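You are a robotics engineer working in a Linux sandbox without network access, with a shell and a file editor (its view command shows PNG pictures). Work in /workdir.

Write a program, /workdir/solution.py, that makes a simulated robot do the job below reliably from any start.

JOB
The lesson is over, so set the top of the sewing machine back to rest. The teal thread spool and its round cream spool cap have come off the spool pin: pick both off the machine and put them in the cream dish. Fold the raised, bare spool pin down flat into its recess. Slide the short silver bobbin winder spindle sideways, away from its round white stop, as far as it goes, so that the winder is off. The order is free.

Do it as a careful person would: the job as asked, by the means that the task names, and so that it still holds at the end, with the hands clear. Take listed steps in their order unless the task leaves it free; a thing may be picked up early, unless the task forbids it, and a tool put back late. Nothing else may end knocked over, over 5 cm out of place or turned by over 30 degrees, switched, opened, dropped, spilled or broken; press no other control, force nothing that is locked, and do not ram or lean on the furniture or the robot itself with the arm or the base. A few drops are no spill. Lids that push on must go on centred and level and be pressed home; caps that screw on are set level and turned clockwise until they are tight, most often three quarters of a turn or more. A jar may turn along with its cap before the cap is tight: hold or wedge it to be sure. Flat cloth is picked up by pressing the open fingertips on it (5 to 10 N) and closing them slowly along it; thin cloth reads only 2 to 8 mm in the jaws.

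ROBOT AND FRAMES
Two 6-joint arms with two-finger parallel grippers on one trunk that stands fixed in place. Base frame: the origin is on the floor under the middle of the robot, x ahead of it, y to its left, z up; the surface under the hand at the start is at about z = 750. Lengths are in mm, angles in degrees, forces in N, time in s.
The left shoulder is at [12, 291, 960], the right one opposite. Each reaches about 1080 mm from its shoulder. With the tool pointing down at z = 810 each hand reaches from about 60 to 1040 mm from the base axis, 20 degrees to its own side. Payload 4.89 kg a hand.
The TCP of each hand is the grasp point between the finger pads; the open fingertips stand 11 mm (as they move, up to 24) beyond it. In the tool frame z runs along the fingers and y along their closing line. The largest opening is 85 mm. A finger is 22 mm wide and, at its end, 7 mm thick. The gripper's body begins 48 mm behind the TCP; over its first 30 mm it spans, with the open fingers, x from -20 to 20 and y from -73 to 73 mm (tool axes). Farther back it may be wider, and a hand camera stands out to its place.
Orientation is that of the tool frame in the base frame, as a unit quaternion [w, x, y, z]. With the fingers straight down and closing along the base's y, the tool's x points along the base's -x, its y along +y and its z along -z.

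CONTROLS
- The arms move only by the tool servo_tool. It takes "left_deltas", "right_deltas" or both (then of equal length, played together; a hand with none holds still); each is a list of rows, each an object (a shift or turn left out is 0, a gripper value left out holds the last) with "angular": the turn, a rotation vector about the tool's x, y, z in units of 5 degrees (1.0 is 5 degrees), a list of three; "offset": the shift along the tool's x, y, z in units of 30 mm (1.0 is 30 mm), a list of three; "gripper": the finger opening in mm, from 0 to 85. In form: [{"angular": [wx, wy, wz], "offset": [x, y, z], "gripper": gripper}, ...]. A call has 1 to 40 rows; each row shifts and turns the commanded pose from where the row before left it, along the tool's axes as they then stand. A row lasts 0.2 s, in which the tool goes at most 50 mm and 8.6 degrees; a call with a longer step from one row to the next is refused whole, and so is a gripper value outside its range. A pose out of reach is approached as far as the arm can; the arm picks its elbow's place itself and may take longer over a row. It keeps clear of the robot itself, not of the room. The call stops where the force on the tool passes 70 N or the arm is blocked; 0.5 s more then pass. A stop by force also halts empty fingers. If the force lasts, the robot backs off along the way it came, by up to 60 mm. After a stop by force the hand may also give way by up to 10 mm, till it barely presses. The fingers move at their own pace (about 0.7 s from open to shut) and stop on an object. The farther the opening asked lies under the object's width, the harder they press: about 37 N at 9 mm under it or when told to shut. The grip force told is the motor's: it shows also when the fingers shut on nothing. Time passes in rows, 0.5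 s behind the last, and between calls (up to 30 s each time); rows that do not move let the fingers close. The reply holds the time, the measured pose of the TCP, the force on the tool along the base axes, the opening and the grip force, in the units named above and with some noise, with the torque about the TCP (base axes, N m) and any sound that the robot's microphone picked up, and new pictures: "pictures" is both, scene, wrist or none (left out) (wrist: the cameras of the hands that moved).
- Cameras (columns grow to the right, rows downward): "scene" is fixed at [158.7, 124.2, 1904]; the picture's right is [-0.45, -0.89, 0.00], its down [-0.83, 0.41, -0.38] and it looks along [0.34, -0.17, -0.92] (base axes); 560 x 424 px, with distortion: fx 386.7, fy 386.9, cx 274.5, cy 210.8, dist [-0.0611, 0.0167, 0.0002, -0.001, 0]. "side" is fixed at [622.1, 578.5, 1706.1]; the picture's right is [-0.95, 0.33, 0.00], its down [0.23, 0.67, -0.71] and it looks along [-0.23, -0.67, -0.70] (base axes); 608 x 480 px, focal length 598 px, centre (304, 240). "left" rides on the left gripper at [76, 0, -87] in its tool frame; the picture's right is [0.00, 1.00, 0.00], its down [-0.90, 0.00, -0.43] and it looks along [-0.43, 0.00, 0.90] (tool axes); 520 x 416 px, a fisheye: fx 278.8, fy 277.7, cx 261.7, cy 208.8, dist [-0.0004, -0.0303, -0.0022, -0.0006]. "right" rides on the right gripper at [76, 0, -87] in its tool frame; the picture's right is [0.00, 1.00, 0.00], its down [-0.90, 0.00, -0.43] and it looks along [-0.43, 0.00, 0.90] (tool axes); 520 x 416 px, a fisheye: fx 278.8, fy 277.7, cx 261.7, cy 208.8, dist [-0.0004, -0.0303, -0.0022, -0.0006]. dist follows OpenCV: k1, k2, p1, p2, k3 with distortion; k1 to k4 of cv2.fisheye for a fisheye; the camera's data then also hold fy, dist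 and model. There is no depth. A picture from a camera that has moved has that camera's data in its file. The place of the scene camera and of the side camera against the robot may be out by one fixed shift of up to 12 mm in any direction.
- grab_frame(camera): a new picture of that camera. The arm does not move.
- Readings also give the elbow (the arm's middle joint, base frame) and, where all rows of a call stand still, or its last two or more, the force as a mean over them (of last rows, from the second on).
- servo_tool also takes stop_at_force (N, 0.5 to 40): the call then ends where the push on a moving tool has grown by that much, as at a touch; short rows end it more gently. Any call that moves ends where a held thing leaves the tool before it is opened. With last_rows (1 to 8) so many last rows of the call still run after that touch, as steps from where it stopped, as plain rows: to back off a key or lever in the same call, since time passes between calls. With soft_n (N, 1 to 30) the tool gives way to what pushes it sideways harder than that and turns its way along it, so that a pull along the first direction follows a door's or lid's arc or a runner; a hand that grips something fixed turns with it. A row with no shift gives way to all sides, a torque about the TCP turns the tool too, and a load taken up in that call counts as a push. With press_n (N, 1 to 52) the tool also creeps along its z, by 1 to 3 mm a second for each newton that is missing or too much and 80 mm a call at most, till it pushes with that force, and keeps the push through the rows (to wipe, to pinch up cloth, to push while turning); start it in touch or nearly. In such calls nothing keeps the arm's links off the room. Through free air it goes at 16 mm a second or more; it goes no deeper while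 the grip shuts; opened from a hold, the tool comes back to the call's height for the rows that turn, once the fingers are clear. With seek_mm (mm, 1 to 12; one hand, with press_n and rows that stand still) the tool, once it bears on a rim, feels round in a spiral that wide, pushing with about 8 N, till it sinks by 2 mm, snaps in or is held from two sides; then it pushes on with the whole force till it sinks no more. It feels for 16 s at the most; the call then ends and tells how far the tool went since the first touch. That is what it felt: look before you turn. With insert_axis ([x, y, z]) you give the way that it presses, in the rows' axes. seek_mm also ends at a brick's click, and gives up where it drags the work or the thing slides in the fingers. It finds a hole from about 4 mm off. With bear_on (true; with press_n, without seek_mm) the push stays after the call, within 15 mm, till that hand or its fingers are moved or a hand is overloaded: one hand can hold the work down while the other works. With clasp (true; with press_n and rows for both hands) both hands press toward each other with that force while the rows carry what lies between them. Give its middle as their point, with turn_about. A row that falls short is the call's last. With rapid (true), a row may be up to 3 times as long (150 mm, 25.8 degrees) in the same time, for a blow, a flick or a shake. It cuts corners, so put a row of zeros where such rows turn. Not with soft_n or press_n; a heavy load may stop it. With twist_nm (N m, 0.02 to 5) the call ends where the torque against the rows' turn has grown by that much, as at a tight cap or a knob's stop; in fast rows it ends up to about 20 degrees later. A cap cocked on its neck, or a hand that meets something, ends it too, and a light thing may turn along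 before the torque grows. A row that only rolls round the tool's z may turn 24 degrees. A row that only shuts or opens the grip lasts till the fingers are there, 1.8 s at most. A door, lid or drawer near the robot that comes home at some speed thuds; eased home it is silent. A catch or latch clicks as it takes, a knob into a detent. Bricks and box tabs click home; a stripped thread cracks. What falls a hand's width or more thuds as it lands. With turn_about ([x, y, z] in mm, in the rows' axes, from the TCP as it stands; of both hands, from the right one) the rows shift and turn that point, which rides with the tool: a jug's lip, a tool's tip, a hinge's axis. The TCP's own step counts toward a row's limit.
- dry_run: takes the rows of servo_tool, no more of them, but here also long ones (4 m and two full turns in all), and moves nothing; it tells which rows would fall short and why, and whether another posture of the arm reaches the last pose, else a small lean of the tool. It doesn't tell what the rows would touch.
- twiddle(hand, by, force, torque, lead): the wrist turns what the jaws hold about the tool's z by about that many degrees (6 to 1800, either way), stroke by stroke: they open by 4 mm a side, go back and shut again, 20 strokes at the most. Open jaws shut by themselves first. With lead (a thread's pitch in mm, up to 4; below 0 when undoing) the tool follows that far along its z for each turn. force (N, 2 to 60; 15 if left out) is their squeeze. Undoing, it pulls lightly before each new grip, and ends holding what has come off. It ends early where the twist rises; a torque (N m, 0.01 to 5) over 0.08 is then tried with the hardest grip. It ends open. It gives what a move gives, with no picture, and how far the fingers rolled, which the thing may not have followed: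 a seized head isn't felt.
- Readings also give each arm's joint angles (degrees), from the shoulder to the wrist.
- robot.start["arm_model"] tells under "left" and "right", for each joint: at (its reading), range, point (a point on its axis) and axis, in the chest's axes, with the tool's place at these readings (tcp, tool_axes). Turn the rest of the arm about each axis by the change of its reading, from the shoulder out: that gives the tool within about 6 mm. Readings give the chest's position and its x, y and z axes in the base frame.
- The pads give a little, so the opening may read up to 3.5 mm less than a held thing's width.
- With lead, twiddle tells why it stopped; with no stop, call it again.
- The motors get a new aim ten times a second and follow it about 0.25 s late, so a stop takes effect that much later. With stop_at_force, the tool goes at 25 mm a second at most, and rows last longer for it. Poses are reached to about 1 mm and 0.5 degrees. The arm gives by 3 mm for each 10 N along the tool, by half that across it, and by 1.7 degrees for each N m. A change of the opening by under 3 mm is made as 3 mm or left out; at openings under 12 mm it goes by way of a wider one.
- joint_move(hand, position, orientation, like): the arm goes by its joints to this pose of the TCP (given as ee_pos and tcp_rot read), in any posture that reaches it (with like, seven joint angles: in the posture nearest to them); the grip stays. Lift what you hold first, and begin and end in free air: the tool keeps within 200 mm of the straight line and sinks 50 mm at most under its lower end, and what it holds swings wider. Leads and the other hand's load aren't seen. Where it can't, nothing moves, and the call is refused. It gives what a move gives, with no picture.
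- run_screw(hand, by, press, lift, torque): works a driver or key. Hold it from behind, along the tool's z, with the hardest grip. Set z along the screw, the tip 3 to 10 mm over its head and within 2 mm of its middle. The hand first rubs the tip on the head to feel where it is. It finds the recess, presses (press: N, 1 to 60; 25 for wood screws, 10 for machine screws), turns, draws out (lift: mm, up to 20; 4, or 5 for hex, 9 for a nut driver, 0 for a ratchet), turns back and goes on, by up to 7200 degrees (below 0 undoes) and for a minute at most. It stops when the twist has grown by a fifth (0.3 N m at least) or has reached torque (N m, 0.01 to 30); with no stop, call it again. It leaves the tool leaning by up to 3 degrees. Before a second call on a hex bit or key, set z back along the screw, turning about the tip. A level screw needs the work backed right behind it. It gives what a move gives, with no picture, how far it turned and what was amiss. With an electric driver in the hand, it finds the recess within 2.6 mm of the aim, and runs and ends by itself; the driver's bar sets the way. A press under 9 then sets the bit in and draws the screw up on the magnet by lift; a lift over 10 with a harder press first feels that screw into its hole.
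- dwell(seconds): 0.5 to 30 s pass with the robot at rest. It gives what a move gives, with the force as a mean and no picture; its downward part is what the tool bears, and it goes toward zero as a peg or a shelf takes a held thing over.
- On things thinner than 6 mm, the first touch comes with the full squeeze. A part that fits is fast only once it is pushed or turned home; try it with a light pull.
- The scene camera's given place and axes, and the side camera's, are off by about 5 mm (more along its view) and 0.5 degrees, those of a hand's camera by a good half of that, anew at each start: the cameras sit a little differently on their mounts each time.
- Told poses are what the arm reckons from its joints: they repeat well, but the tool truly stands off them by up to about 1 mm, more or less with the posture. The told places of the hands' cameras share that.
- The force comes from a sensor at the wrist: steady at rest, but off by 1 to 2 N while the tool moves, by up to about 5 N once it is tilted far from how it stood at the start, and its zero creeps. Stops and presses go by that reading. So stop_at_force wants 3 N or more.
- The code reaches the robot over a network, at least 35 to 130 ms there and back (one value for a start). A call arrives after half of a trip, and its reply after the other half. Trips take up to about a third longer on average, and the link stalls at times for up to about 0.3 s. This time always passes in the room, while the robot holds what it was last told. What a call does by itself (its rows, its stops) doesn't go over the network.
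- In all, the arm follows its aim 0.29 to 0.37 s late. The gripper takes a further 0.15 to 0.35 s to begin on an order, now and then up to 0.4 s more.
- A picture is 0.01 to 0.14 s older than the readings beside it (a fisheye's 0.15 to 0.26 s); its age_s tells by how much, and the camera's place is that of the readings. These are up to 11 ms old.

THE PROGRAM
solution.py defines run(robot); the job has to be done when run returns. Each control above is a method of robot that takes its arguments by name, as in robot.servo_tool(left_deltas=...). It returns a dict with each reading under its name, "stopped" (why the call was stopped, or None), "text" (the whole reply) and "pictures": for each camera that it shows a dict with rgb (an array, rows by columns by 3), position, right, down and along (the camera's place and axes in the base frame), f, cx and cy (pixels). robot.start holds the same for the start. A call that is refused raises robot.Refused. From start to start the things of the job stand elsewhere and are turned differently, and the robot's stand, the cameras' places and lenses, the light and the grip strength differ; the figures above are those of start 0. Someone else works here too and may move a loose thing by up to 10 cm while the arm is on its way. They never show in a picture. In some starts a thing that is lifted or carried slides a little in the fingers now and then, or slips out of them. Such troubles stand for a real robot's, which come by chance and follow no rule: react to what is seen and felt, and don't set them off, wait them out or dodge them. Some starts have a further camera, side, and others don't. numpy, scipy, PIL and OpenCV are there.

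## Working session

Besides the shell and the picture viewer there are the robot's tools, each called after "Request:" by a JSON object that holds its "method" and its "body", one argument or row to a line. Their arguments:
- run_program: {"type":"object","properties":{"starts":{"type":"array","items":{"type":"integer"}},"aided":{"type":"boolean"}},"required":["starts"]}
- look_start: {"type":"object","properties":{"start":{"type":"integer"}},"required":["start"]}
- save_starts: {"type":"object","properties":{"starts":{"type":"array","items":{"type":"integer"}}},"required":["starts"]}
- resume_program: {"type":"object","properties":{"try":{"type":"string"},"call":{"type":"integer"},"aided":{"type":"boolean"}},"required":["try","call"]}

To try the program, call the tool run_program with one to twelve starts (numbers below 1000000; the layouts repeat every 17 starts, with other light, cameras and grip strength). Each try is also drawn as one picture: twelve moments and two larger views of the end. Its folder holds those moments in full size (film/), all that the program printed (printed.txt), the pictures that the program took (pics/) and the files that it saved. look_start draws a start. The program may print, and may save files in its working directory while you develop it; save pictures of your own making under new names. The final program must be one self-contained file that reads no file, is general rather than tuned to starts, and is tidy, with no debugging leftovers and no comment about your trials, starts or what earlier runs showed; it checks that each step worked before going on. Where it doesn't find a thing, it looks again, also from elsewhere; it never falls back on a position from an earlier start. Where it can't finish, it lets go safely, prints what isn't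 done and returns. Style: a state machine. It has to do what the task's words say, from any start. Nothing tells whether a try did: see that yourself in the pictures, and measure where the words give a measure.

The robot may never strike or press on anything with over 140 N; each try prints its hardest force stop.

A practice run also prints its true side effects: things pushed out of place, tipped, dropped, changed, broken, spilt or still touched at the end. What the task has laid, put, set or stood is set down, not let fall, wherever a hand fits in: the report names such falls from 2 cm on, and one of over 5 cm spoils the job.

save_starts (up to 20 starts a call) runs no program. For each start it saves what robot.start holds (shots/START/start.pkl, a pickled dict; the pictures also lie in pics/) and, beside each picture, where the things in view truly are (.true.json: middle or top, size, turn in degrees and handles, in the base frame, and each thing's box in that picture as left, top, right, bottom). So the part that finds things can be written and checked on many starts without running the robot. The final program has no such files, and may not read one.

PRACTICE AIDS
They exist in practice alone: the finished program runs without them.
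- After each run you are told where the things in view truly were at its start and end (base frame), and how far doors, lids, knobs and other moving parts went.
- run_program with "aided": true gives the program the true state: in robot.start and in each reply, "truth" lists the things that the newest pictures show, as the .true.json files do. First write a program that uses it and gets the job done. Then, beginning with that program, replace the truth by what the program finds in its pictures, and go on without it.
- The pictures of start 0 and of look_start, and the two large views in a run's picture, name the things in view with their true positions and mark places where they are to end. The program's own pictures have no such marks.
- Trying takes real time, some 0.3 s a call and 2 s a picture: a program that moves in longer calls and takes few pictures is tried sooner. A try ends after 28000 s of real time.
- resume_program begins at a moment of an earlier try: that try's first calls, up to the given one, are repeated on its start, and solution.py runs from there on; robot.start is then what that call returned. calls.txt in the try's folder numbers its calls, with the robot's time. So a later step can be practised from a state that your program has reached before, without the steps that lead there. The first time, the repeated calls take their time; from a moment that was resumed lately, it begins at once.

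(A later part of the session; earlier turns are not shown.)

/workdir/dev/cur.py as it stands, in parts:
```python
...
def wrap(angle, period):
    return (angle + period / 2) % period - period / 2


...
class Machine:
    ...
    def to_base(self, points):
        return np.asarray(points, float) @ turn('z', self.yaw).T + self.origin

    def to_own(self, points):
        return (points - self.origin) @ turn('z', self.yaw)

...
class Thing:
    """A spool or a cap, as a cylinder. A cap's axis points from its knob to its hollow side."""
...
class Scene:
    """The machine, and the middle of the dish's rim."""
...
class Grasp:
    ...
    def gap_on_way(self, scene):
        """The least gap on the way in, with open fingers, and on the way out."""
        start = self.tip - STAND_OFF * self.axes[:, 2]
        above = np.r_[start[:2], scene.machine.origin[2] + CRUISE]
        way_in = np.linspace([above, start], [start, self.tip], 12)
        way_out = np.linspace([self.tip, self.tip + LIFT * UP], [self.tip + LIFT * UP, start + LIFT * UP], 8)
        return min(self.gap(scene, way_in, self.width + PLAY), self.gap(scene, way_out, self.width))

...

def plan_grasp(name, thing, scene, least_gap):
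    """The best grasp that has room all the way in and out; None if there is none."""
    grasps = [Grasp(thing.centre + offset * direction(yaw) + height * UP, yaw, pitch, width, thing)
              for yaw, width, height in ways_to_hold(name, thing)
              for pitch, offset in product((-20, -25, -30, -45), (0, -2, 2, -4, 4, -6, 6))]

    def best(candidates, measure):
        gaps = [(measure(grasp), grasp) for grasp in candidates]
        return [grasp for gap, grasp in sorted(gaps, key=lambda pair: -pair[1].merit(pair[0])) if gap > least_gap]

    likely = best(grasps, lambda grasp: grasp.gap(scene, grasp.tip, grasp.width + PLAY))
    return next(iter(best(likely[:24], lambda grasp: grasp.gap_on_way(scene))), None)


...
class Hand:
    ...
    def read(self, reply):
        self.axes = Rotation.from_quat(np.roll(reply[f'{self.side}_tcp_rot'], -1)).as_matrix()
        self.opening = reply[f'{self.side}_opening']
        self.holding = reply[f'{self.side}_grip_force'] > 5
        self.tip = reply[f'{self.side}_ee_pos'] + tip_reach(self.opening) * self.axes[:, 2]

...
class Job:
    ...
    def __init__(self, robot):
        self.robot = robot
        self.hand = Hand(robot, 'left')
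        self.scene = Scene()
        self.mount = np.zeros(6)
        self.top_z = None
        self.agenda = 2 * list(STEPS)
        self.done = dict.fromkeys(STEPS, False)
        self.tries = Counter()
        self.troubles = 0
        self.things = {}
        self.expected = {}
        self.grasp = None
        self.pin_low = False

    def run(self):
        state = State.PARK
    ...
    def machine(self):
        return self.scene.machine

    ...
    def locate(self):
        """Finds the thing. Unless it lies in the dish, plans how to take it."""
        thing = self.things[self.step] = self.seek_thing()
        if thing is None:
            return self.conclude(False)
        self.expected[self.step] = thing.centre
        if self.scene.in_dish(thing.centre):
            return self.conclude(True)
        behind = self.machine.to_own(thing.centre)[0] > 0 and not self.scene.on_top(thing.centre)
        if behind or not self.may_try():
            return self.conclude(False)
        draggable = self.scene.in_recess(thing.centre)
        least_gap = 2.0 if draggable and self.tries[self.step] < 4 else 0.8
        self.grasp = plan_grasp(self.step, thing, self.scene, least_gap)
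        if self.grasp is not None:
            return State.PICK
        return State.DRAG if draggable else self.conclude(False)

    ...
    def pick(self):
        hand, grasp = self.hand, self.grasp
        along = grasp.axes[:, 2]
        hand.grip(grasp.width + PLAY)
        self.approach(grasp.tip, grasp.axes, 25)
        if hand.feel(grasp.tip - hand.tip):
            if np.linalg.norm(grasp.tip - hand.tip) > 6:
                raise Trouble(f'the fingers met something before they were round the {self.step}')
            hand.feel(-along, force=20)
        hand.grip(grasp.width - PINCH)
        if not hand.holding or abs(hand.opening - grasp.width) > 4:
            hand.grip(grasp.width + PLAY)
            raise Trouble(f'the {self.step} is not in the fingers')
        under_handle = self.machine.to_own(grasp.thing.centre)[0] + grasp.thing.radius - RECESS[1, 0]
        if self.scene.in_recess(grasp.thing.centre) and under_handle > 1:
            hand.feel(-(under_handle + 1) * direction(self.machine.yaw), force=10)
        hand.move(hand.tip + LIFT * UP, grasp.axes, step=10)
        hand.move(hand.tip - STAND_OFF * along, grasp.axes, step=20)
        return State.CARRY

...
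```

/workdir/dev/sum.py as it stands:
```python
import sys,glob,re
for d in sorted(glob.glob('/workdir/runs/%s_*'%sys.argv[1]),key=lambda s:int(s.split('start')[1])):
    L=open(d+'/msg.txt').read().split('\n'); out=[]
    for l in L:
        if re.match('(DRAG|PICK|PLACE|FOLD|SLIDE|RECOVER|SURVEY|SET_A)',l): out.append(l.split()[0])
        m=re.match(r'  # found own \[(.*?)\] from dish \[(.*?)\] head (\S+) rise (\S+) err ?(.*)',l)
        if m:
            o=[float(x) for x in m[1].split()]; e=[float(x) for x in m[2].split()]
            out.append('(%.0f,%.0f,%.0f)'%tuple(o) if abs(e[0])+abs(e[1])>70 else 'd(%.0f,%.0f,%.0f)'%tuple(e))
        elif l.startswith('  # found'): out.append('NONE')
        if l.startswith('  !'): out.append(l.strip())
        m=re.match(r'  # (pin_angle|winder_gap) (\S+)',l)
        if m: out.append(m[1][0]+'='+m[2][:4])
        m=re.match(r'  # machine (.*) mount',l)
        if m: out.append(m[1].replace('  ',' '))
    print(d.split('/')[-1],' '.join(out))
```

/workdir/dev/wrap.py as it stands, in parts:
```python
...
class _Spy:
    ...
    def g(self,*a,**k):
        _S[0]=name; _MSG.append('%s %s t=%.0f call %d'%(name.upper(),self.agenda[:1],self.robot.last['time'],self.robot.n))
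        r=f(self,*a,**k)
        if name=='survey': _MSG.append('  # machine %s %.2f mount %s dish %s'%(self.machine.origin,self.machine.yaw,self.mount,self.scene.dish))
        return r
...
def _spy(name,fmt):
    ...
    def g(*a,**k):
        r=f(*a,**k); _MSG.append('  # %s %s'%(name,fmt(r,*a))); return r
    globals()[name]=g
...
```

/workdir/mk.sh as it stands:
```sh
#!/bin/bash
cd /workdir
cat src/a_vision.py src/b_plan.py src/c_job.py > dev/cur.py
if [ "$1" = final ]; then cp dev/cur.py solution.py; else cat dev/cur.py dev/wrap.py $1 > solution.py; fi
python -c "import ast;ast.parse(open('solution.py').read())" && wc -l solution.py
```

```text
truly, parts that move: spool pin turns from 0 (shut) to 80 (open) degrees: 80 at the start, -0 to 80 on the way, -0 at the end; bobbin winder slides from 0 (shut) to 7 (open) mm: 7 at the start, -0 to 7 on the way, 0 at the end; thread tension dial turns from 0 (shut) to 110 (open) degrees: 41.1 at the start, 41.1 to 41.1 on the way, 41.1 at the end; needle position dial turns from 0 (shut) to 48 (open) degrees: 24 at the start, 24 to 24 on the way, 24 at the end; stitch width dial turns from 0 (shut) to 88 (open) degrees: -0 at the start, -0 to -0 on the way, -0 at the end; carrying handle turns from 0 (shut) to 90 (open) degrees: -0 at the start, -0 to -0 on the way, -0 at the end; winder spindle turns from 0 (shut) to 360 (open) degrees: 0 at the start, -2.1 to 0 on the way, -2.1 at the end; stitch length dial turns from 0 (shut) to 200 (open) degrees: 100 at the start, 100 to 100 on the way, 100 at the end
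All done.

start 260001: the program ran to its end; ended at 266 s after 170 calls; force stops 0; side effects: none; picture: runs/021_start260001/film.png
truly, at the start (base frame, mm): spool cap middle [678.0, 79.0, 1025.0], turned 90.0 degrees; button dish middle [477.0, 179.0, 767.0], turned 77.0 degrees; thread spool middle [676.0, 21.0, 1031.0], turned 180.0 degrees; spool pin middle [678.0, -5.0, 1080.0], turned to 80.0 degrees (shut 0.0, open 80.0); winder spindle middle [644.0, -69.0, 1054.0], turned to 0.0 degrees (shut 0.0, open 360.0); stitch width dial middle [609.0, -43.0, 1020.0], turned to -0.0 degrees (shut 0.0, open 88.0); stitch length dial middle [581.0, -40.0, 984.0], turned to 100.0 degrees (shut 0.0, open 200.0); thread tension dial middle [608.0, 155.0, 1020.0], turned to 41.1 degrees (shut 0.0, open 110.0); needle position dial middle [608.0, 68.0, 1020.0], turned to 24.0 degrees (shut 0.0, open 48.0); handwheel middle [654.0, -153.0, 987.0], turned to -0.0 degrees (shut 0.0, open 360.0)
truly, at the end (base frame, mm): spool cap middle [498.0, 183.0, 764.0], turned 85.0 degrees; button dish middle [478.0, 181.0, 767.0], turned 79.0 degrees; thread spool middle [464.0, 180.0, 770.0], turned 3.0 degrees; spool pin middle [679.0, 27.0, 1042.0], turned to -0.0 degrees (shut 0.0, open 80.0); bobbin winder middle [644.0, -63.0, 1045.0], slid to 0.0 (shut 0.0, open 7.0); needle position dial middle [609.0, 68.0, 1020.0], turned to 24.0 degrees (shut 0.0, open 48.0); winder spindle middle [644.0, -63.0, 1054.0], turned to 2.3 degrees (shut 0.0, open 360.0); stitch width dial middle [609.0, -43.0, 1020.0], turned to -0.0 degrees (shut 0.0, open 88.0); thread tension dial middle [608.0, 155.0, 1020.0], turned to 41.1 degrees (shut 0.0, open 110.0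); carrying handle middle [691.0, 57.0, 1040.0], turned to -0.0 degrees (shut 0.0, open 90.0); stitch length dial middle [581.0, -40.0, 984.0], turned to 100.0 degrees (shut 0.0, open 200.0); thread take-up lever middle [591.0, 201.0, 1022.0], slid to 0.2 (shut 0.0, open 34.0); reverse lever middle [582.0, -23.0, 910.0], slid to -0.0 (shut 0.0, open 20.0); handwheel middle [655.0, -153.0, 987.0], turned to -0.0 degrees (shut 0.0, open 360.0); stitch selector dial middle [581.0, -71.0, 904.0], turned to 60.0 degrees (shut 0.0, open 180.0); sewing machine middle [650.0, 50.0, 902.0], turned -90.0 degrees
truly, parts that move: spool pin turns from 0 (shut) to 80 (open) degrees: 80 at the start, -0 to 80 on the way, -0 at the end; winder spindle turns from 0 (shut) to 360 (open) degrees: 0 at the start, 0 to 2.5 on the way, 2.3 at the end; stitch width dial turns from 0 (shut) to 88 (open) degrees: -0 at the start, -0 to -0 on the way, -0 at the end; stitch length dial turns from 0 (shut) to 200 (open) degrees: 100 at the start, 100 to 100 on the way, 100 at the end; thread tension dial turns from 0 (shut) to 110 (open) degrees: 41.1 at the start, 41.1 to 41.1 on the way, 41.1 at the end; needle position dial turns from 0 (shut) to 48 (open) degrees: 24 at the start, 24 to 24 on the way, 24 at the end; handwheel turns from 0 (shut) to 360 (open) degrees: -0 at the start, -0 to -0 on the way, -0 at the end; carrying handle turns from 0 (shut) to 90 (open) degrees: -0 at the start, -0 to -0 on the way, -0 at the end
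All done.

start 4242: the program ran to its end; ended at 371 s after 267 calls; force stops 0; side effects: none; picture: runs/021_start4242/film.png
truly, at the start (base frame, mm): spool cap middle [678.0, 79.0, 1025.0], turned 90.0 degrees; button dish middle [478.0, 83.0, 767.0], turned -92.0 degrees; thread spool middle [675.0, 21.0, 1031.0], turned 180.0 degrees; spool pin middle [678.0, -5.0, 1080.0], turned to 80.0 degrees (shut 0.0, open 80.0); winder spindle middle [644.0, -69.0, 1054.0], turned to 0.0 degrees (shut 0.0, open 360.0); stitch width dial middle [609.0, -43.0, 1020.0], turned to -0.0 degrees (shut 0.0, open 88.0); thread tension dial middle [608.0, 155.0, 1020.0], turned to 41.1 degrees (shut 0.0, open 110.0); stitch length dial middle [581.0, -40.0, 984.0], turned to 100.0 degrees (shut 0.0, open 200.0); needle position dial middle [608.0, 68.0, 1020.0], turned to 24.0 degrees (shut 0.0, open 48.0); handwheel middle [654.0, -153.0, 987.0], turned to -0.0 degrees (shut 0.0, open 360.0); carrying handle middle [691.0, 57.0, 1040.0], turned to -0.0 degrees (shut 0.0, open 90.0)
truly, at the end (base frame, mm): spool cap middle [499.0, 83.0, 764.0], turned 102.0 degrees; button dish middle [478.0, 83.0, 767.0], turned -92.0 degrees; thread spool middle [463.0, 83.0, 770.0], turned 0.0 degrees; spool pin middle [678.0, 27.0, 1042.0], turned to -0.0 degrees (shut 0.0, open 80.0); bobbin winder middle [644.0, -63.0, 1045.0], slid to 0.0 (shut 0.0, open 7.0); needle position dial middle [609.0, 68.0, 1020.0], turned to 24.0 degrees (shut 0.0, open 48.0); winder spindle middle [644.0, -63.0, 1054.0], turned to -0.2 degrees (shut 0.0, open 360.0); stitch width dial middle [609.0, -43.0, 1020.0], turned to -0.0 degrees (shut 0.0, open 88.0); thread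 tension dial middle [608.0, 155.0, 1020.0], turned to 41.1 degrees (shut 0.0, open 110.0); carrying handle middle [691.0, 57.0, 1040.0], turned to -0.0 degrees (shut 0.0, open 90.0); stitch length dial middle [581.0, -40.0, 984.0], turned to 100.0 degrees (shut 0.0, open 200.0); thread take-up lever middle [591.0, 201.0, 1022.0], slid to 0.3 (shut 0.0, open 34.0); reverse lever middle [582.0, -23.0, 910.0], slid to -0.0 (shut 0.0, open 20.0); handwheel middle [655.0, -153.0, 987.0], turned to 0.0 degrees (shut 0.0, open 360.0); stitch selector dial middle [581.0, -71.0, 904.0], turned to 60.0 degrees (shut 0.0, open 180.0); sewing machine middle [650.0, 50.0, 902.0], turned -90.0 degrees
truly, parts that move: spool pin turns from 0 (shut) to 80 (open) degrees: 80 at the start, -0 to 80 on the way, -0 at the end; winder spindle turns from 0 (shut) to 360 (open) degrees: 0 at the start, -0.2 to 0 on the way, -0.2 at the end; stitch width dial turns from 0 (shut) to 88 (open) degrees: -0 at the start, -0 to -0 on the way, -0 at the end; thread tension dial turns from 0 (shut) to 110 (open) degrees: 41.1 at the start, 41.1 to 41.1 on the way, 41.1 at the end; stitch length dial turns from 0 (shut) to 200 (open) degrees: 100 at the start, 100 to 100 on the way, 100 at the end; needle position dial turns from 0 (shut) to 48 (open) degrees: 24 at the start, 24 to 24 on the way, 24 at the end; handwheel turns from 0 (shut) to 360 (open) degrees: -0 at the start, -0 to -0 on the way, 0 at the end; carrying handle turns from 0 (shut) to 90 (open) degrees: -0 at the start, -0 to -0 on the way, -0 at the end
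PICK: the fingers met something before they were round the spool
PICK: the fingers met something before they were round the spool
PICK: the fingers met something before they were round the spool
PICK: the fingers met something before they were round the spool
All done.

start 999001: the program ran to its end; ended at 238 s after 167 calls; force stops 0; side effects: none; picture: runs/021_start999001/film.png
truly, at the start (base frame, mm): spool cap middle [628.0, 79.0, 1025.0], turned 90.0 degrees; button dish middle [404.0, -2.0, 767.0], turned -124.0 degrees; thread spool middle [627.0, 21.0, 1031.0], turned 180.0 degrees; spool pin middle [628.0, -5.0, 1080.0], turned to 80.0 degrees (shut 0.0, open 80.0); bobbin winder middle [594.0, -69.0, 1045.0], slid to 7.0 (shut 0.0, open 7.0); thread tension dial middle [558.0, 155.0, 1020.0], turned to 41.1 degrees (shut 0.0, open 110.0); needle position dial middle [558.0, 68.0, 1020.0], turned to 24.0 degrees (shut 0.0, open 48.0); winder spindle middle [594.0, -69.0, 1054.0], turned to 0.0 degrees (shut 0.0, open 360.0); stitch width dial middle [559.0, -43.0, 1020.0], turned to -0.0 degrees (shut 0.0, open 88.0); carrying handle middle [641.0, 57.0, 1040.0], turned to -0.0 degrees (shut 0.0, open 90.0); stitch length dial middle [531.0, -40.0, 984.0], turned to 100.0 degrees (shut 0.0, open 200.0); handwheel middle [604.0, -153.0, 987.0], turned to -0.0 degrees (shut 0.0, open 360.0); reverse lever middle [532.0, -23.0, 910.0], slid to -0.0 (shut 0.0, open 20.0); stitch selector dial middle [531.0, -71.0, 904.0], turned to 60.0 degrees (shut 0.0, open 180.0)
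truly, at the end (base frame, mm): spool cap middle [425.0, -4.0, 764.0], turned 93.0 degrees; button dish middle [404.0, -3.0, 767.0], turned -125.0 degrees; thread spool middle [388.0, -3.0, 770.0], turned 0.0 degrees; spool pin middle [628.0, 27.0, 1042.0], turned to -0.0 degrees (shut 0.0, open 80.0); bobbin winder middle [594.0, -63.0, 1045.0], slid to 0.0 (shut 0.0, open 7.0); needle position dial middle [558.0, 68.0, 1020.0], turned to 24.0 degrees (shut 0.0, open 48.0); winder spindle middle [594.0, -63.0, 1054.0], turned to -2.7 degrees (shut 0.0, open 360.0); stitch width dial middle [559.0, -43.0, 1020.0], turned to -0.0 degrees (shut 0.0, open 88.0); thread tension dial middle [558.0, 155.0, 1020.0], turned to 41.1 degrees (shut 0.0, open 110.0); carrying handle middle [641.0, 57.0, 1040.0], turned to -0.0 degrees (shut 0.0, open 90.0); stitch length dial middle [531.0, -40.0, 984.0], turned to 100.0 degrees (shut 0.0, open 200.0); thread take-up lever middle [541.0, 201.0, 1022.0], slid to 0.2 (shut 0.0, open 34.0); reverse lever middle [532.0, -23.0, 910.0], slid to -0.0 (shut 0.0, open 20.0); handwheel middle [605.0, -153.0, 987.0], turned to 0.0 degrees (shut 0.0, open 360.0); stitch selector dial middle [531.0, -71.0, 904.0], turned to 60.0 degrees (shut 0.0, open 180.0); sewing machine middle [600.0, 50.0, 902.0], turned -90.0 degrees
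truly, parts that move: spool pin turns from 0 (shut) to 80 (open) degrees: 80 at the start, -0 to 80 on the way, -0 at the end; bobbin winder slides from 0 (shut) to 7 (open) mm: 7 at the start, -0 to 7 on the way, 0 at the end; thread tension dial turns from 0 (shut) to 110 (open) degrees: 41.1 at the start, 41.1 to 41.1 on the way, 41.1 at the end; needle position dial turns from 0 (shut) to 48 (open) degrees: 24 at the start, 24 to 24 on the way, 24 at the end; winder spindle turns from 0 (shut) to 360 (open) degrees: 0 at the start, -2.7 to 0 on the way, -2.7 at the end; stitch width dial turns from 0 (shut) to 88 (open) degrees: -0 at the start, -0 to -0 on the way, -0 at the end; carrying handle turns from 0 (shut) to 90 (open) degrees: -0 at the start, -0 to -0 on the way, -0 at the end; stitch length dial turns from 0 (shut) to 200 (open) degrees: 100 at the start, 100 to 100 on the way, 100 at the end
All done.

start 15873: the program ran to its end; ended at 250 s after 165 calls; force stops 0; side effects: none; picture: runs/021_start15873/film.png
truly, at the start (base frame, mm): spool cap middle [678.0, 29.0, 1025.0], turned 90.0 degrees; button dish middle [479.0, -56.0, 767.0], turned 101.0 degrees; thread spool middle [676.0, -29.0, 1030.0], turned 180.0 degrees; spool pin middle [678.0, -55.0, 1080.0], turned to 80.0 degrees (shut 0.0, open 80.0); thread tension dial middle [608.0, 105.0, 1020.0], turned to 41.1 degrees (shut 0.0, open 110.0); needle position dial middle [608.0, 18.0, 1020.0], turned to 24.0 degrees (shut 0.0, open 48.0); winder spindle middle [644.0, -119.0, 1054.0], turned to 0.0 degrees (shut 0.0, open 360.0); stitch width dial middle [609.0, -93.0, 1020.0], turned to -0.0 degrees (shut 0.0, open 88.0); stitch length dial middle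 [581.0, -90.0, 984.0], turned to 100.0 degrees (shut 0.0, open 200.0)
truly, at the end (base frame, mm): spool cap middle [500.0, -56.0, 764.0], turned 94.0 degrees; button dish middle [479.0, -56.0, 767.0], turned 101.0 degrees; thread spool middle [464.0, -56.0, 770.0], turned 0.0 degrees; spool pin middle [678.0, -23.0, 1042.0], turned to -0.0 degrees (shut 0.0, open 80.0); bobbin winder middle [644.0, -113.0, 1045.0], slid to 0.0 (shut 0.0, open 7.0); needle position dial middle [608.0, 18.0, 1020.0], turned to 24.0 degrees (shut 0.0, open 48.0); winder spindle middle [644.0, -113.0, 1054.0], turned to 0.8 degrees (shut 0.0, open 360.0); stitch width dial middle [609.0, -93.0, 1020.0], turned to -0.0 degrees (shut 0.0, open 88.0); thread tension dial middle [608.0, 105.0, 1020.0], turned to 41.1 degrees (shut 0.0, open 110.0); carrying handle middle [691.0, 7.0, 1040.0], turned to -0.0 degrees (shut 0.0, open 90.0); stitch length dial middle [581.0, -90.0, 984.0], turned to 100.0 degrees (shut 0.0, open 200.0); thread take-up lever middle [591.0, 151.0, 1022.0], slid to 0.2 (shut 0.0, open 34.0); reverse lever middle [582.0, -73.0, 910.0], slid to -0.0 (shut 0.0, open 20.0); handwheel middle [655.0, -203.0, 987.0], turned to -0.0 degrees (shut 0.0, open 360.0); stitch selector dial middle [581.0, -121.0, 904.0], turned to 60.0 degrees (shut 0.0, open 180.0); sewing machine middle [650.0, 0.0, 902.0], turned -90.0 degrees
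truly, parts that move: spool pin turns from 0 (shut) to 80 (open) degrees: 80 at the start, -0 to 80 on the way, -0 at the end; thread tension dial turns from 0 (shut) to 110 (open) degrees: 41.1 at the start, 41.1 to 41.1 on the way, 41.1 at the end; needle position dial turns from 0 (shut) to 48 (open) degrees: 24 at the start, 24 to 24 on the way, 24 at the end; winder spindle turns from 0 (shut) to 360 (open) degrees: 0 at the start, 0 to 0.8 on the way, 0.8 at the end; stitch width dial turns from 0 (shut) to 88 (open) degrees: -0 at the start, -0 to -0 on the way, -0 at the end; stitch length dial turns from 0 (shut) to 200 (open) degrees: 100 at the start, 100 to 100 on the way, 100 at the end; carrying handle turns from 0 (shut) to 90 (open) degrees: -0 at the start, -0 to -0 on the way, -0 at the end; reverse lever slides from 0 (shut) to 20 (open) mm: -0 at the start, -0 to -0 on the way, -0 at the end
All done.

start 640: the program ran to its end; ended at 248 s after 169 calls; force stops 0; side effects: none; picture: runs/021_start640/film.png
truly, at the start (base frame, mm): spool cap middle [678.0, 79.0, 1025.0], turned 90.0 degrees; button dish middle [480.0, 191.0, 767.0], turned 93.0 degrees; thread spool middle [676.0, 21.0, 1030.0], turned 180.0 degrees; spool pin middle [678.0, -5.0, 1080.0], turned to 80.0 degrees (shut 0.0, open 80.0); thread tension dial middle [608.0, 155.0, 1020.0], turned to 41.1 degrees (shut 0.0, open 110.0); needle position dial middle [608.0, 68.0, 1020.0], turned to 24.0 degrees (shut 0.0, open 48.0); winder spindle middle [644.0, -69.0, 1054.0], turned to 0.0 degrees (shut 0.0, open 360.0); stitch width dial middle [609.0, -43.0, 1020.0], turned to -0.0 degrees (shut 0.0, open 88.0); stitch length dial middle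 [581.0, -40.0, 984.0], turned to 100.0 degrees (shut 0.0, open 200.0)
truly, at the end (base frame, mm): spool cap middle [501.0, 191.0, 764.0], turned 95.0 degrees; button dish middle [480.0, 191.0, 767.0], turned 93.0 degrees; thread spool middle [466.0, 191.0, 770.0], turned 0.0 degrees; spool pin middle [678.0, 27.0, 1042.0], turned to -0.0 degrees (shut 0.0, open 80.0); bobbin winder middle [644.0, -62.0, 1045.0], slid to 0.0 (shut 0.0, open 7.0); needle position dial middle [608.0, 68.0, 1020.0], turned to 24.0 degrees (shut 0.0, open 48.0); winder spindle middle [644.0, -62.0, 1054.0], turned to 0.1 degrees (shut 0.0, open 360.0); stitch width dial middle [609.0, -43.0, 1020.0], turned to -0.0 degrees (shut 0.0, open 88.0); thread tension dial middle [608.0, 155.0, 1020.0], turned to 41.1 degrees (shut 0.0, open 110.0); carrying handle middle [691.0, 57.0, 1040.0], turned to -0.0 degrees (shut 0.0, open 90.0); stitch length dial middle [581.0, -40.0, 984.0], turned to 100.0 degrees (shut 0.0, open 200.0); thread take-up lever middle [591.0, 201.0, 1022.0], slid to 0.2 (shut 0.0, open 34.0); reverse lever middle [582.0, -23.0, 910.0], slid to -0.0 (shut 0.0, open 20.0); handwheel middle [654.0, -153.0, 987.0], turned to 0.0 degrees (shut 0.0, open 360.0); stitch selector dial middle [581.0, -71.0, 904.0], turned to 60.0 degrees (shut 0.0, open 180.0); sewing machine middle [650.0, 50.0, 902.0], turned -90.0 degrees
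truly, parts that move: spool pin turns from 0 (shut) to 80 (open) degrees: 80 at the start, -0 to 80 on the way, -0 at the end; thread tension dial turns from 0 (shut) to 110 (open) degrees: 41.1 at the start, 41.1 to 41.1 on the way, 41.1 at the end; needle position dial turns from 0 (shut) to 48 (open) degrees: 24 at the start, 24 to 24 on the way, 24 at the end; winder spindle turns from 0 (shut) to 360 (open) degrees: 0 at the start, 0 to 0.1 on the way, 0.1 at the end; stitch width dial turns from 0 (shut) to 88 (open) degrees: -0 at the start, -0 to -0 on the way, -0 at the end; stitch length dial turns from 0 (shut) to 200 (open) degrees: 100 at the start, 100 to 100 on the way, 100 at the end; carrying handle turns from 0 (shut) to 90 (open) degrees: -0 at the start, -0 to -0 on the way, -0 at the end; handwheel turns from 0 (shut) to 360 (open) degrees: -0 at the start, -0 to -0 on the way, 0 at the end
All done.
```

```bash
cd /workdir && python dev/sum.py 021 | cut -c1-260; grep -v "pic \|CHOOSE" runs/021_start4242/msg.txt | awk '/^DRAG/{f=1} f' | awk '/^SURVEY|^LOCATE/{s=1} /^DRAG|^PICK|^RECOVER|^CARRY/{s=0} !s || /#/' | sed '/^CARRY/q' | cut -c1-135
```

```text
021_start101 SURVEY [ 677.1  37.7 1043.8] 0.47 (-2,32,-14) DRAG (-7,54,-14) PICK PLACE d(-10,-1,-14) (3,104,-20) DRAG (0,77,-20) PICK PLACE d(21,-1,-21) p=None FOLD p=-1.0 w=8.0 SLIDE w=1.5 d(-14,-2,-14) d(21,-1,-21) p=-0.3 w=1.75
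021_start640 SURVEY [ 677.7 -11.5 1044.2] 0.30 (-2,32,-14) DRAG (-4,54,-14) PICK PLACE d(-13,-0,-14) (2,102,-20) DRAG (0,74,-20) PICK PLACE d(22,-0,-21) p=None FOLD p=-1.7 w=8.0 SLIDE w=1.25 d(-13,-0,-14) d(22,-0,-21) p=-1.2 w=1.0
021_start913 SURVEY [ 678.6 -61.2 1043.5] 0.19 (-2,32,-14) DRAG (-1,57,-14) PICK PLACE d(-12,-1,-14) (3,104,-20) DRAG (1,74,-20) PICK PLACE d(23,-0,-20) p=None FOLD p=0.05 w=8.0 SLIDE w=1.75 d(-12,-1,-14) d(23,-0,-20) p=0.29 w=2.0
021_start2345 SURVEY [ 677.6  38.8 1044.2] 0.16 (-2,32,-14) DRAG (-6,54,-14) PICK PLACE d(-14,-0,-14) (3,103,-20) DRAG (0,76,-20) PICK PLACE d(22,-0,-20) p=None FOLD p=-0.3 w=8.0 SLIDE w=2.25 d(-14,-0,-14) d(22,-0,-20) p=-0.3 w=2.25
021_start4242 SURVEY [ 677.6 -11.2 1043.7] 0.23 (-4,32,-14) DRAG (11,52,-14) PICK RECOVER SURVEY [ 677.2 -11.5 1043.9] 0.25 (12,52,-14) PICK RECOVER SURVEY [ 677.2 -11.6 1043.8] 0.15 (12,50,-14) PICK RECOVER SURVEY [ 677.2 -11.5 1043.9] 0.15 (11,50,-14) PICK R
021_start8642 SURVEY [ 678.  -61.8 1043.6] 0.11 (-2,32,-14) DRAG (-1,57,-14) PICK PLACE d(-7,-0,-14) (2,104,-20) DRAG (1,73,-20) PICK PLACE d(21,-2,-20) p=None FOLD p=-0.0 w=8.0 SLIDE w=1.75 d(-15,0,-14) d(20,-1,-20) p=-0.5 w=2.5
021_start15873 SURVEY [ 677.7 -61.9 1044.1] 0.30 (-2,32,-14) DRAG (-4,56,-14) PICK PLACE d(-14,-1,-14) (3,104,-20) DRAG (1,74,-20) PICK PLACE d(21,-1,-20) p=None FOLD p=-1.1 w=8.0 SLIDE w=1.5 d(-14,-1,-14) d(21,-1,-20) p=-1.1 w=2.25
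021_start31416 SURVEY [ 629.1 -10. 1044.1] 0.33 (-1,32,-14) DRAG (-2,56,-14) PICK PLACE d(-14,-1,-15) (-0,104,-20) DRAG (0,74,-20) PICK PLACE d(21,-0,-21) p=None FOLD p=-0.3 w=7.75 SLIDE w=1.25 d(-15,-1,-14) d(20,0,-21) p=-0.3 w=1.75
021_start77777 SURVEY [ 628.1 -61. 1044.4] 0.05 (-0,31,-14) DRAG (2,57,-14) PICK PLACE d(-2,-0,-14) (2,103,-20) DRAG (-0,73,-20) PICK PLACE d(20,-1,-20) p=None FOLD p=-1.9 w=7.75 SLIDE w=1.75 d(-15,-1,-14) d(20,-1,-20) p=-1.4 w=2.25
021_start260001 SURVEY [ 678.1 -10.6 1043.8] 0.26 (-1,32,-14) DRAG (-3,57,-14) PICK PLACE d(-11,-1,-14) (3,104,-20) DRAG (1,73,-20) PICK PLACE d(21,2,-20) p=None FOLD p=-1.5 w=8.0 SLIDE w=2.25 d(-14,-2,-14) d(21,2,-20) p=-0.1 w=2.25
021_start500123 SURVEY [ 628.2 -12.1 1043.9] 0.37 (-1,32,-14) DRAG (-8,56,-14) PICK PLACE d(-14,-2,-14) (1,103,-20) DRAG (-0,74,-20) PICK PLACE d(21,-1,-20) p=None FOLD p=-2.4 w=8.0 SLIDE w=1.75 d(-13,-1,-14) d(21,-2,-20) p=-1.8 w=2.5
021_start999001 SURVEY [ 627.9 -12. 1044. ] 0.44 (-1,32,-14) DRAG (-5,55,-14) PICK PLACE d(-12,-2,-14) (3,103,-20) DRAG (0,73,-20) PICK PLACE d(21,-2,-20) p=None FOLD p=-1.1 w=8.0 SLIDE w=1.75 d(-16,-0,-14) d(20,-2,-20) p=-1.0 w=2.25
DRAG ['spool'] t=36 call 27
      c28 n1 - own [ 27.6  76.5 101.3] F [-0.1  0.1 -0.6] open 14.4 gf 0 
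      c29 n12 - own [ -3.7  58.9 106.6] F [-0.5 -0.8 -0.5] open 14.4 gf 0 
      c30 n4 - own [-3.1 26.9 14.2] F [-0.4 -0.8  0.7] open 14.4 gf 0 
      c31 n11 3.0 own [-2.8 21.3 -0.2] F [-0.2 -1.2  1.3] open 14.4 gf 0 stopped in row 11 : FORCE; the commanded pose now lies on the 
      c32 n15 - own [-4.3 44.8 -0.9] F [-0.6 -7.8 11.2] open 12.5 gf 4 
      c33 n2 - own [-4.1 63.5 40.5] F [-0.5 -1.1 -0.6] open 14.1 gf 0 stopped in row 2 : the held thing left the tool; the commanded po
  # found own [ 11.4  52.2 -13.5] from dish [212.1 -41.5 246.3] head 91 rise -0.00 err 
  # plan_grasp (1, -45, 48.0, '[ 11.4  52.2 -11.5]', 3.9)
PICK ['spool'] t=60 call 41
      c42 n1 - own [ 31.2  96.7 106.9] F [-1.   0.1 -0.3] open 58.1 gf 0 
      c43 n4 - own [-66.5  51.4  66.4] F [-0.7 -0.2 -1. ] open 58.1 gf 0 
      c44 n4 - own [-5.5 52.6  6.6] F [-0.3 -0.5 -0.9] open 58.1 gf 0 
      c45 n13 3.0 own [ 5.6 52.7 -5.2] F [-1.1 -1.   0.1] open 58.1 gf 0 stopped in row 11 : FORCE; the commanded pose now lies on the 
RECOVER ['spool'] t=68 call 45
      c46 n1 - own [ 5.6 52.7 -5.1] F [-0.9 -0.5 -0.2] open 58.1 gf 0 
      c47 n5 - own [-37.4  52.2  36.6] F [-0.2 -0.1 -1.2] open 58.1 gf 0 
  # machine [ 677.2  -11.5 1043.9] 0.25 mount [ 1.2 -1.4 -1.7 -0.1  0.1 -0.3] dish [476.2  82.  784. ]
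  # found own [ 11.5  51.9 -13.5] from dish [212.3 -41.6 246.3] head 91 rise 0.01 err 
  # plan_grasp (1, -45, 48.0, '[ 11.5  51.9 -11.5]', 3.4)
PICK ['spool'] t=92 call 66
      c67 n1 - own [ 30.   96.4 107. ] F [-0.3 -0.2 -0.4] open 58.1 gf 0 
      c68 n4 - own [-66.2  51.6  66.7] F [-1.3 -0.4 -1. ] open 58.1 gf 0 
      c69 n4 - own [-6.4 51.7  5.2] F [-1.  -0.7 -1.5] open 58.1 gf 0 
      c70 n13 3.0 own [ 7.1 51.8 -5.4] F [ 0.  -1.5 -0.1] open 58.1 gf 0 stopped in row 12 : FORCE; the commanded pose now lies on the 
RECOVER ['spool'] t=100 call 70
      c71 n1 - own [ 7.  52.  -5.3] F [-0.2 -1.3 -0.1] open 58.1 gf 0 
      c72 n5 - own [-35.9  51.4  36.6] F [ 0.2 -0.2 -1.6] open 58.1 gf 0 
  # machine [ 677.2  -11.6 1043.8] 0.15 mount [ 1.3 -1.1 -1.7 -0.   0.  -0.2] dish [476.2  82.3 784. ]
  # found own [ 11.7  50.2 -13.5] from dish [212.6 -43.7 246.3] head 90 rise -0.00 err 
  # plan_grasp (0, -45, 48.0, '[ 11.7  50.2 -11.5]', 2.0)
PICK ['spool'] t=123 call 91
      c92 n1 - own [ 30.5  94.1 107. ] F [ 0.1 -0.4 -0.7] open 58.1 gf 0 
      c93 n4 - own [-66.3  50.4  66.1] F [ 0.1 -0.5 -0.6] open 58.1 gf 0 
      c94 n4 - own [-5.7 50.   6.8] F [-1.   0.  -1.1] open 58.1 gf 0 
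      c95 n13 3.0 own [ 6.8 49.6 -6.4] F [-0.5 -0.5 -1. ] open 58.1 gf 0 stopped in row 12 : FORCE; the commanded pose now lies on the 
RECOVER ['spool'] t=131 call 95
      c96 n1 - own [ 6.8 49.6 -6.1] F [-0.7 -0.5 -0.7] open 58.1 gf 0 
      c97 n5 - own [-36.2  50.   35.9] F [ 0.5 -0.2 -1.5] open 58.1 gf 0 
  # machine [ 677.2  -11.5 1043.9] 0.15 mount [ 0.9 -1.4 -1.8 -0.1  0.1 -0.2] dish [476.4  82.4 784.1]
  # found own [ 11.4  50.2 -13.5] from dish [212.2 -43.7 246.3] head 90 rise -0.00 err 
  # plan_grasp (0, -45, 48.0, '[ 11.4  50.2 -11.5]', 2.0)
PICK ['spool'] t=155 call 116
      c117 n1 - own [ 30.6  94.3 106.9] F [ 0.4 -0.2 -0.4] open 58.1 gf 0 
      c118 n1 - own [ 30.6  94.4 114.9] F [-0.2  0.7 -0.7] open 58.1 gf 0 
      c119 n4 - own [-67.2  51.  115.3] F [-0.2 -0.2 -0.6] open 58.1 gf 0 
      c120 n2 - own [-66.2  49.3  66.5] F [-0.4 -0.4 -0.1] open 58.1 gf 0 
      c121 n4 - own [-6.4 50.5  6. ] F [-0.8 -0.5  0.1] open 58.1 gf 0 
      c122 n13 3.0 own [ 5.7 50.4 -5.8] F [ 0.3 -0.8 -0.5] open 58.1 gf 0 stopped in row 12 : FORCE; the commanded pose now lies on the
RECOVER ['spool'] t=165 call 122
      c123 n1 - own [ 5.6 50.3 -5.8] F [ 0.  -0.5  0. ] open 58.1 gf 0 
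      c124 n5 - own [-37.6  49.9  36.6] F [-0.1 -0.6 -0.6] open 58.1 gf 0 
  # machine [ 677.5  -11.7 1043.7] 0.26 mount [ 1.4 -1.9 -1.6 -0.2  0.  -0.3] dish [476.8  81.9 783.9]
  # found own [ 11.4  50.3 -13.5] from dish [211.9 -43.3 246.4] head 90 rise -0.00 err 
  # plan_grasp (0, -45, 48.0, '[ 11.4  50.3 -11.5]', 2.2)
PICK ['spool'] t=188 call 143
      c144 n1 - own [ 29.9  94.9 106.5] F [ 0.4 -0.2 -0.4] open 58.1 gf 0 
      c145 n4 - own [-66.3  50.4  66.5] F [-0.2 -0.7 -0.9] open 58.1 gf 0 
      c146 n4 - own [-5.4 50.3  5.6] F [-0.8 -0.7 -0.4] open 58.1 gf 0 
      c147 n12 3.0 own [ 11.2  49.9 -11.3] F [ 0.1 -0.9 -0.1] open 58.1 gf 0 
      c148 n1 - own [ 12.3  50.  -12.7] F [-0.5 -1.  -0.2] open 47.9 gf 26 
      c149 n3 - own [12.3 50.  14.5] F [-0.6 -0.5 -1.3] open 47.9 gf 26 
      c150 n6 - own [-65.8  51.3  92.6] F [-0.2 -0.8 -1.2] open 47.9 gf 25 
CARRY ['spool'] t=201 call 150
```

```bash
cd /workdir && python - <<'E'
def sub(path, old, new):
    s=open(path).read(); assert s.count(old)==1, (path, old, s.count(old)); open(path,'w').write(s.replace(old,new))
B='src/b_plan.py'; C='src/c_job.py'
sub(B,'''def plan_grasp(name, thing, scene, least_gap):
    """The best grasp that has room all the way in and out; None if there is none."""
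''','''def plan_grasp(name, thing, scene, choosy):
    """The best grasp that has room all the way in and out; None if there is none."""
    least_gap, pitches = (2.0, (-20, -25, -30)) if choosy else (0.8, (-20, -25, -30, -45))
''')
sub(B,"product((-20, -25, -30, -45), (0, -2, 2, -4, 4, -6, 6))","product(pitches, (0, -2, 2, -4, 4, -6, 6))")
sub(C,'''        least_gap = 2.0 if draggable and self.tries[self.step] < 4 else 0.8
        self.grasp = plan_grasp(self.step, thing, self.scene, least_gap)
        if self.grasp is not None:
''','''        if not (draggable and self.blocked):
            self.grasp = plan_grasp(self.step, thing, self.scene, choosy=draggable and self.tries[self.step] < 6)
        self.blocked = False
        if self.grasp is not None:
''')
sub(C,"        self.grasp = None\n        self.pin_low = False\n","        self.grasp = None\n        self.blocked = False\n        self.pin_low = False\n")
sub(C,'''            if np.linalg.norm(grasp.tip - hand.tip) > 6:
''','''            self.blocked = np.linalg.norm(grasp.tip - hand.tip) > 6
            if self.blocked:
''')
sub('dev/wrap.py',"r=f(*a,**k); _MSG.append('  # %s %s'%(name,fmt(r,*a))); return r","r=f(*a,**k); _MSG.append('  # %s %s'%(name,fmt(r,*a,*k.values()))); return r")
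E
./mk.sh; python - <<'E'
import sys; sys.path.insert(0,'/workdir/dev')
from cur import *
np.set_printoptions(precision=1,suppress=True)
sc=Scene(Machine(np.array([678.,-11,1044]),0.),np.array([478.,83,784]))
for y in (50,54,58):
  print(y,[ (u,(lambda g:g and (round(g.yaw),g.pitch,g.width,round(float(sc.machine.to_own(g.tip)[0])),round(float(g.gap_on_way(sc)),1)))(plan_grasp('spool',Thing(sc.machine.to_base([u,y,-13.5]),np.array([0,1.,0]),13,48),sc,True))) for u in (-12,-8,0,4,8,11,14,18)])
E
```

```text
1162 solution.py
50 [(-12, (0, -20, 48.0, -6, 2.4)), (-8, (0, -20, 48.0, -6, 2.4)), (0, (0, -30, 48.0, 0, 2.4)), (4, (0, -30, 48.0, 0, 2.4)), (8, None), (11, None), (14, None), (18, None)]
54 [(-12, (0, -20, 48.0, -6, 2.5)), (-8, (0, -20, 48.0, -4, 3.2)), (0, (0, -25, 48.0, 0, 3.5)), (4, (0, -30, 48.0, 2, 4.7)), (8, (0, -30, 48.0, 2, 4.7)), (11, (0, -30, 48.0, 5, 2.1)), (14, None), (18, None)]
58 [(-12, (0, -20, 48.0, -6, 2.5)), (-8, (0, -20, 48.0, -4, 3.8)), (0, (0, -25, 48.0, 0, 4.2)), (4, (0, -30, 48.0, 4, 4.1)), (8, (0, -30, 48.0, 4, 4.1)), (11, (0, -30, 48.0, 5, 3.1)), (14, None), (18, None)]
```

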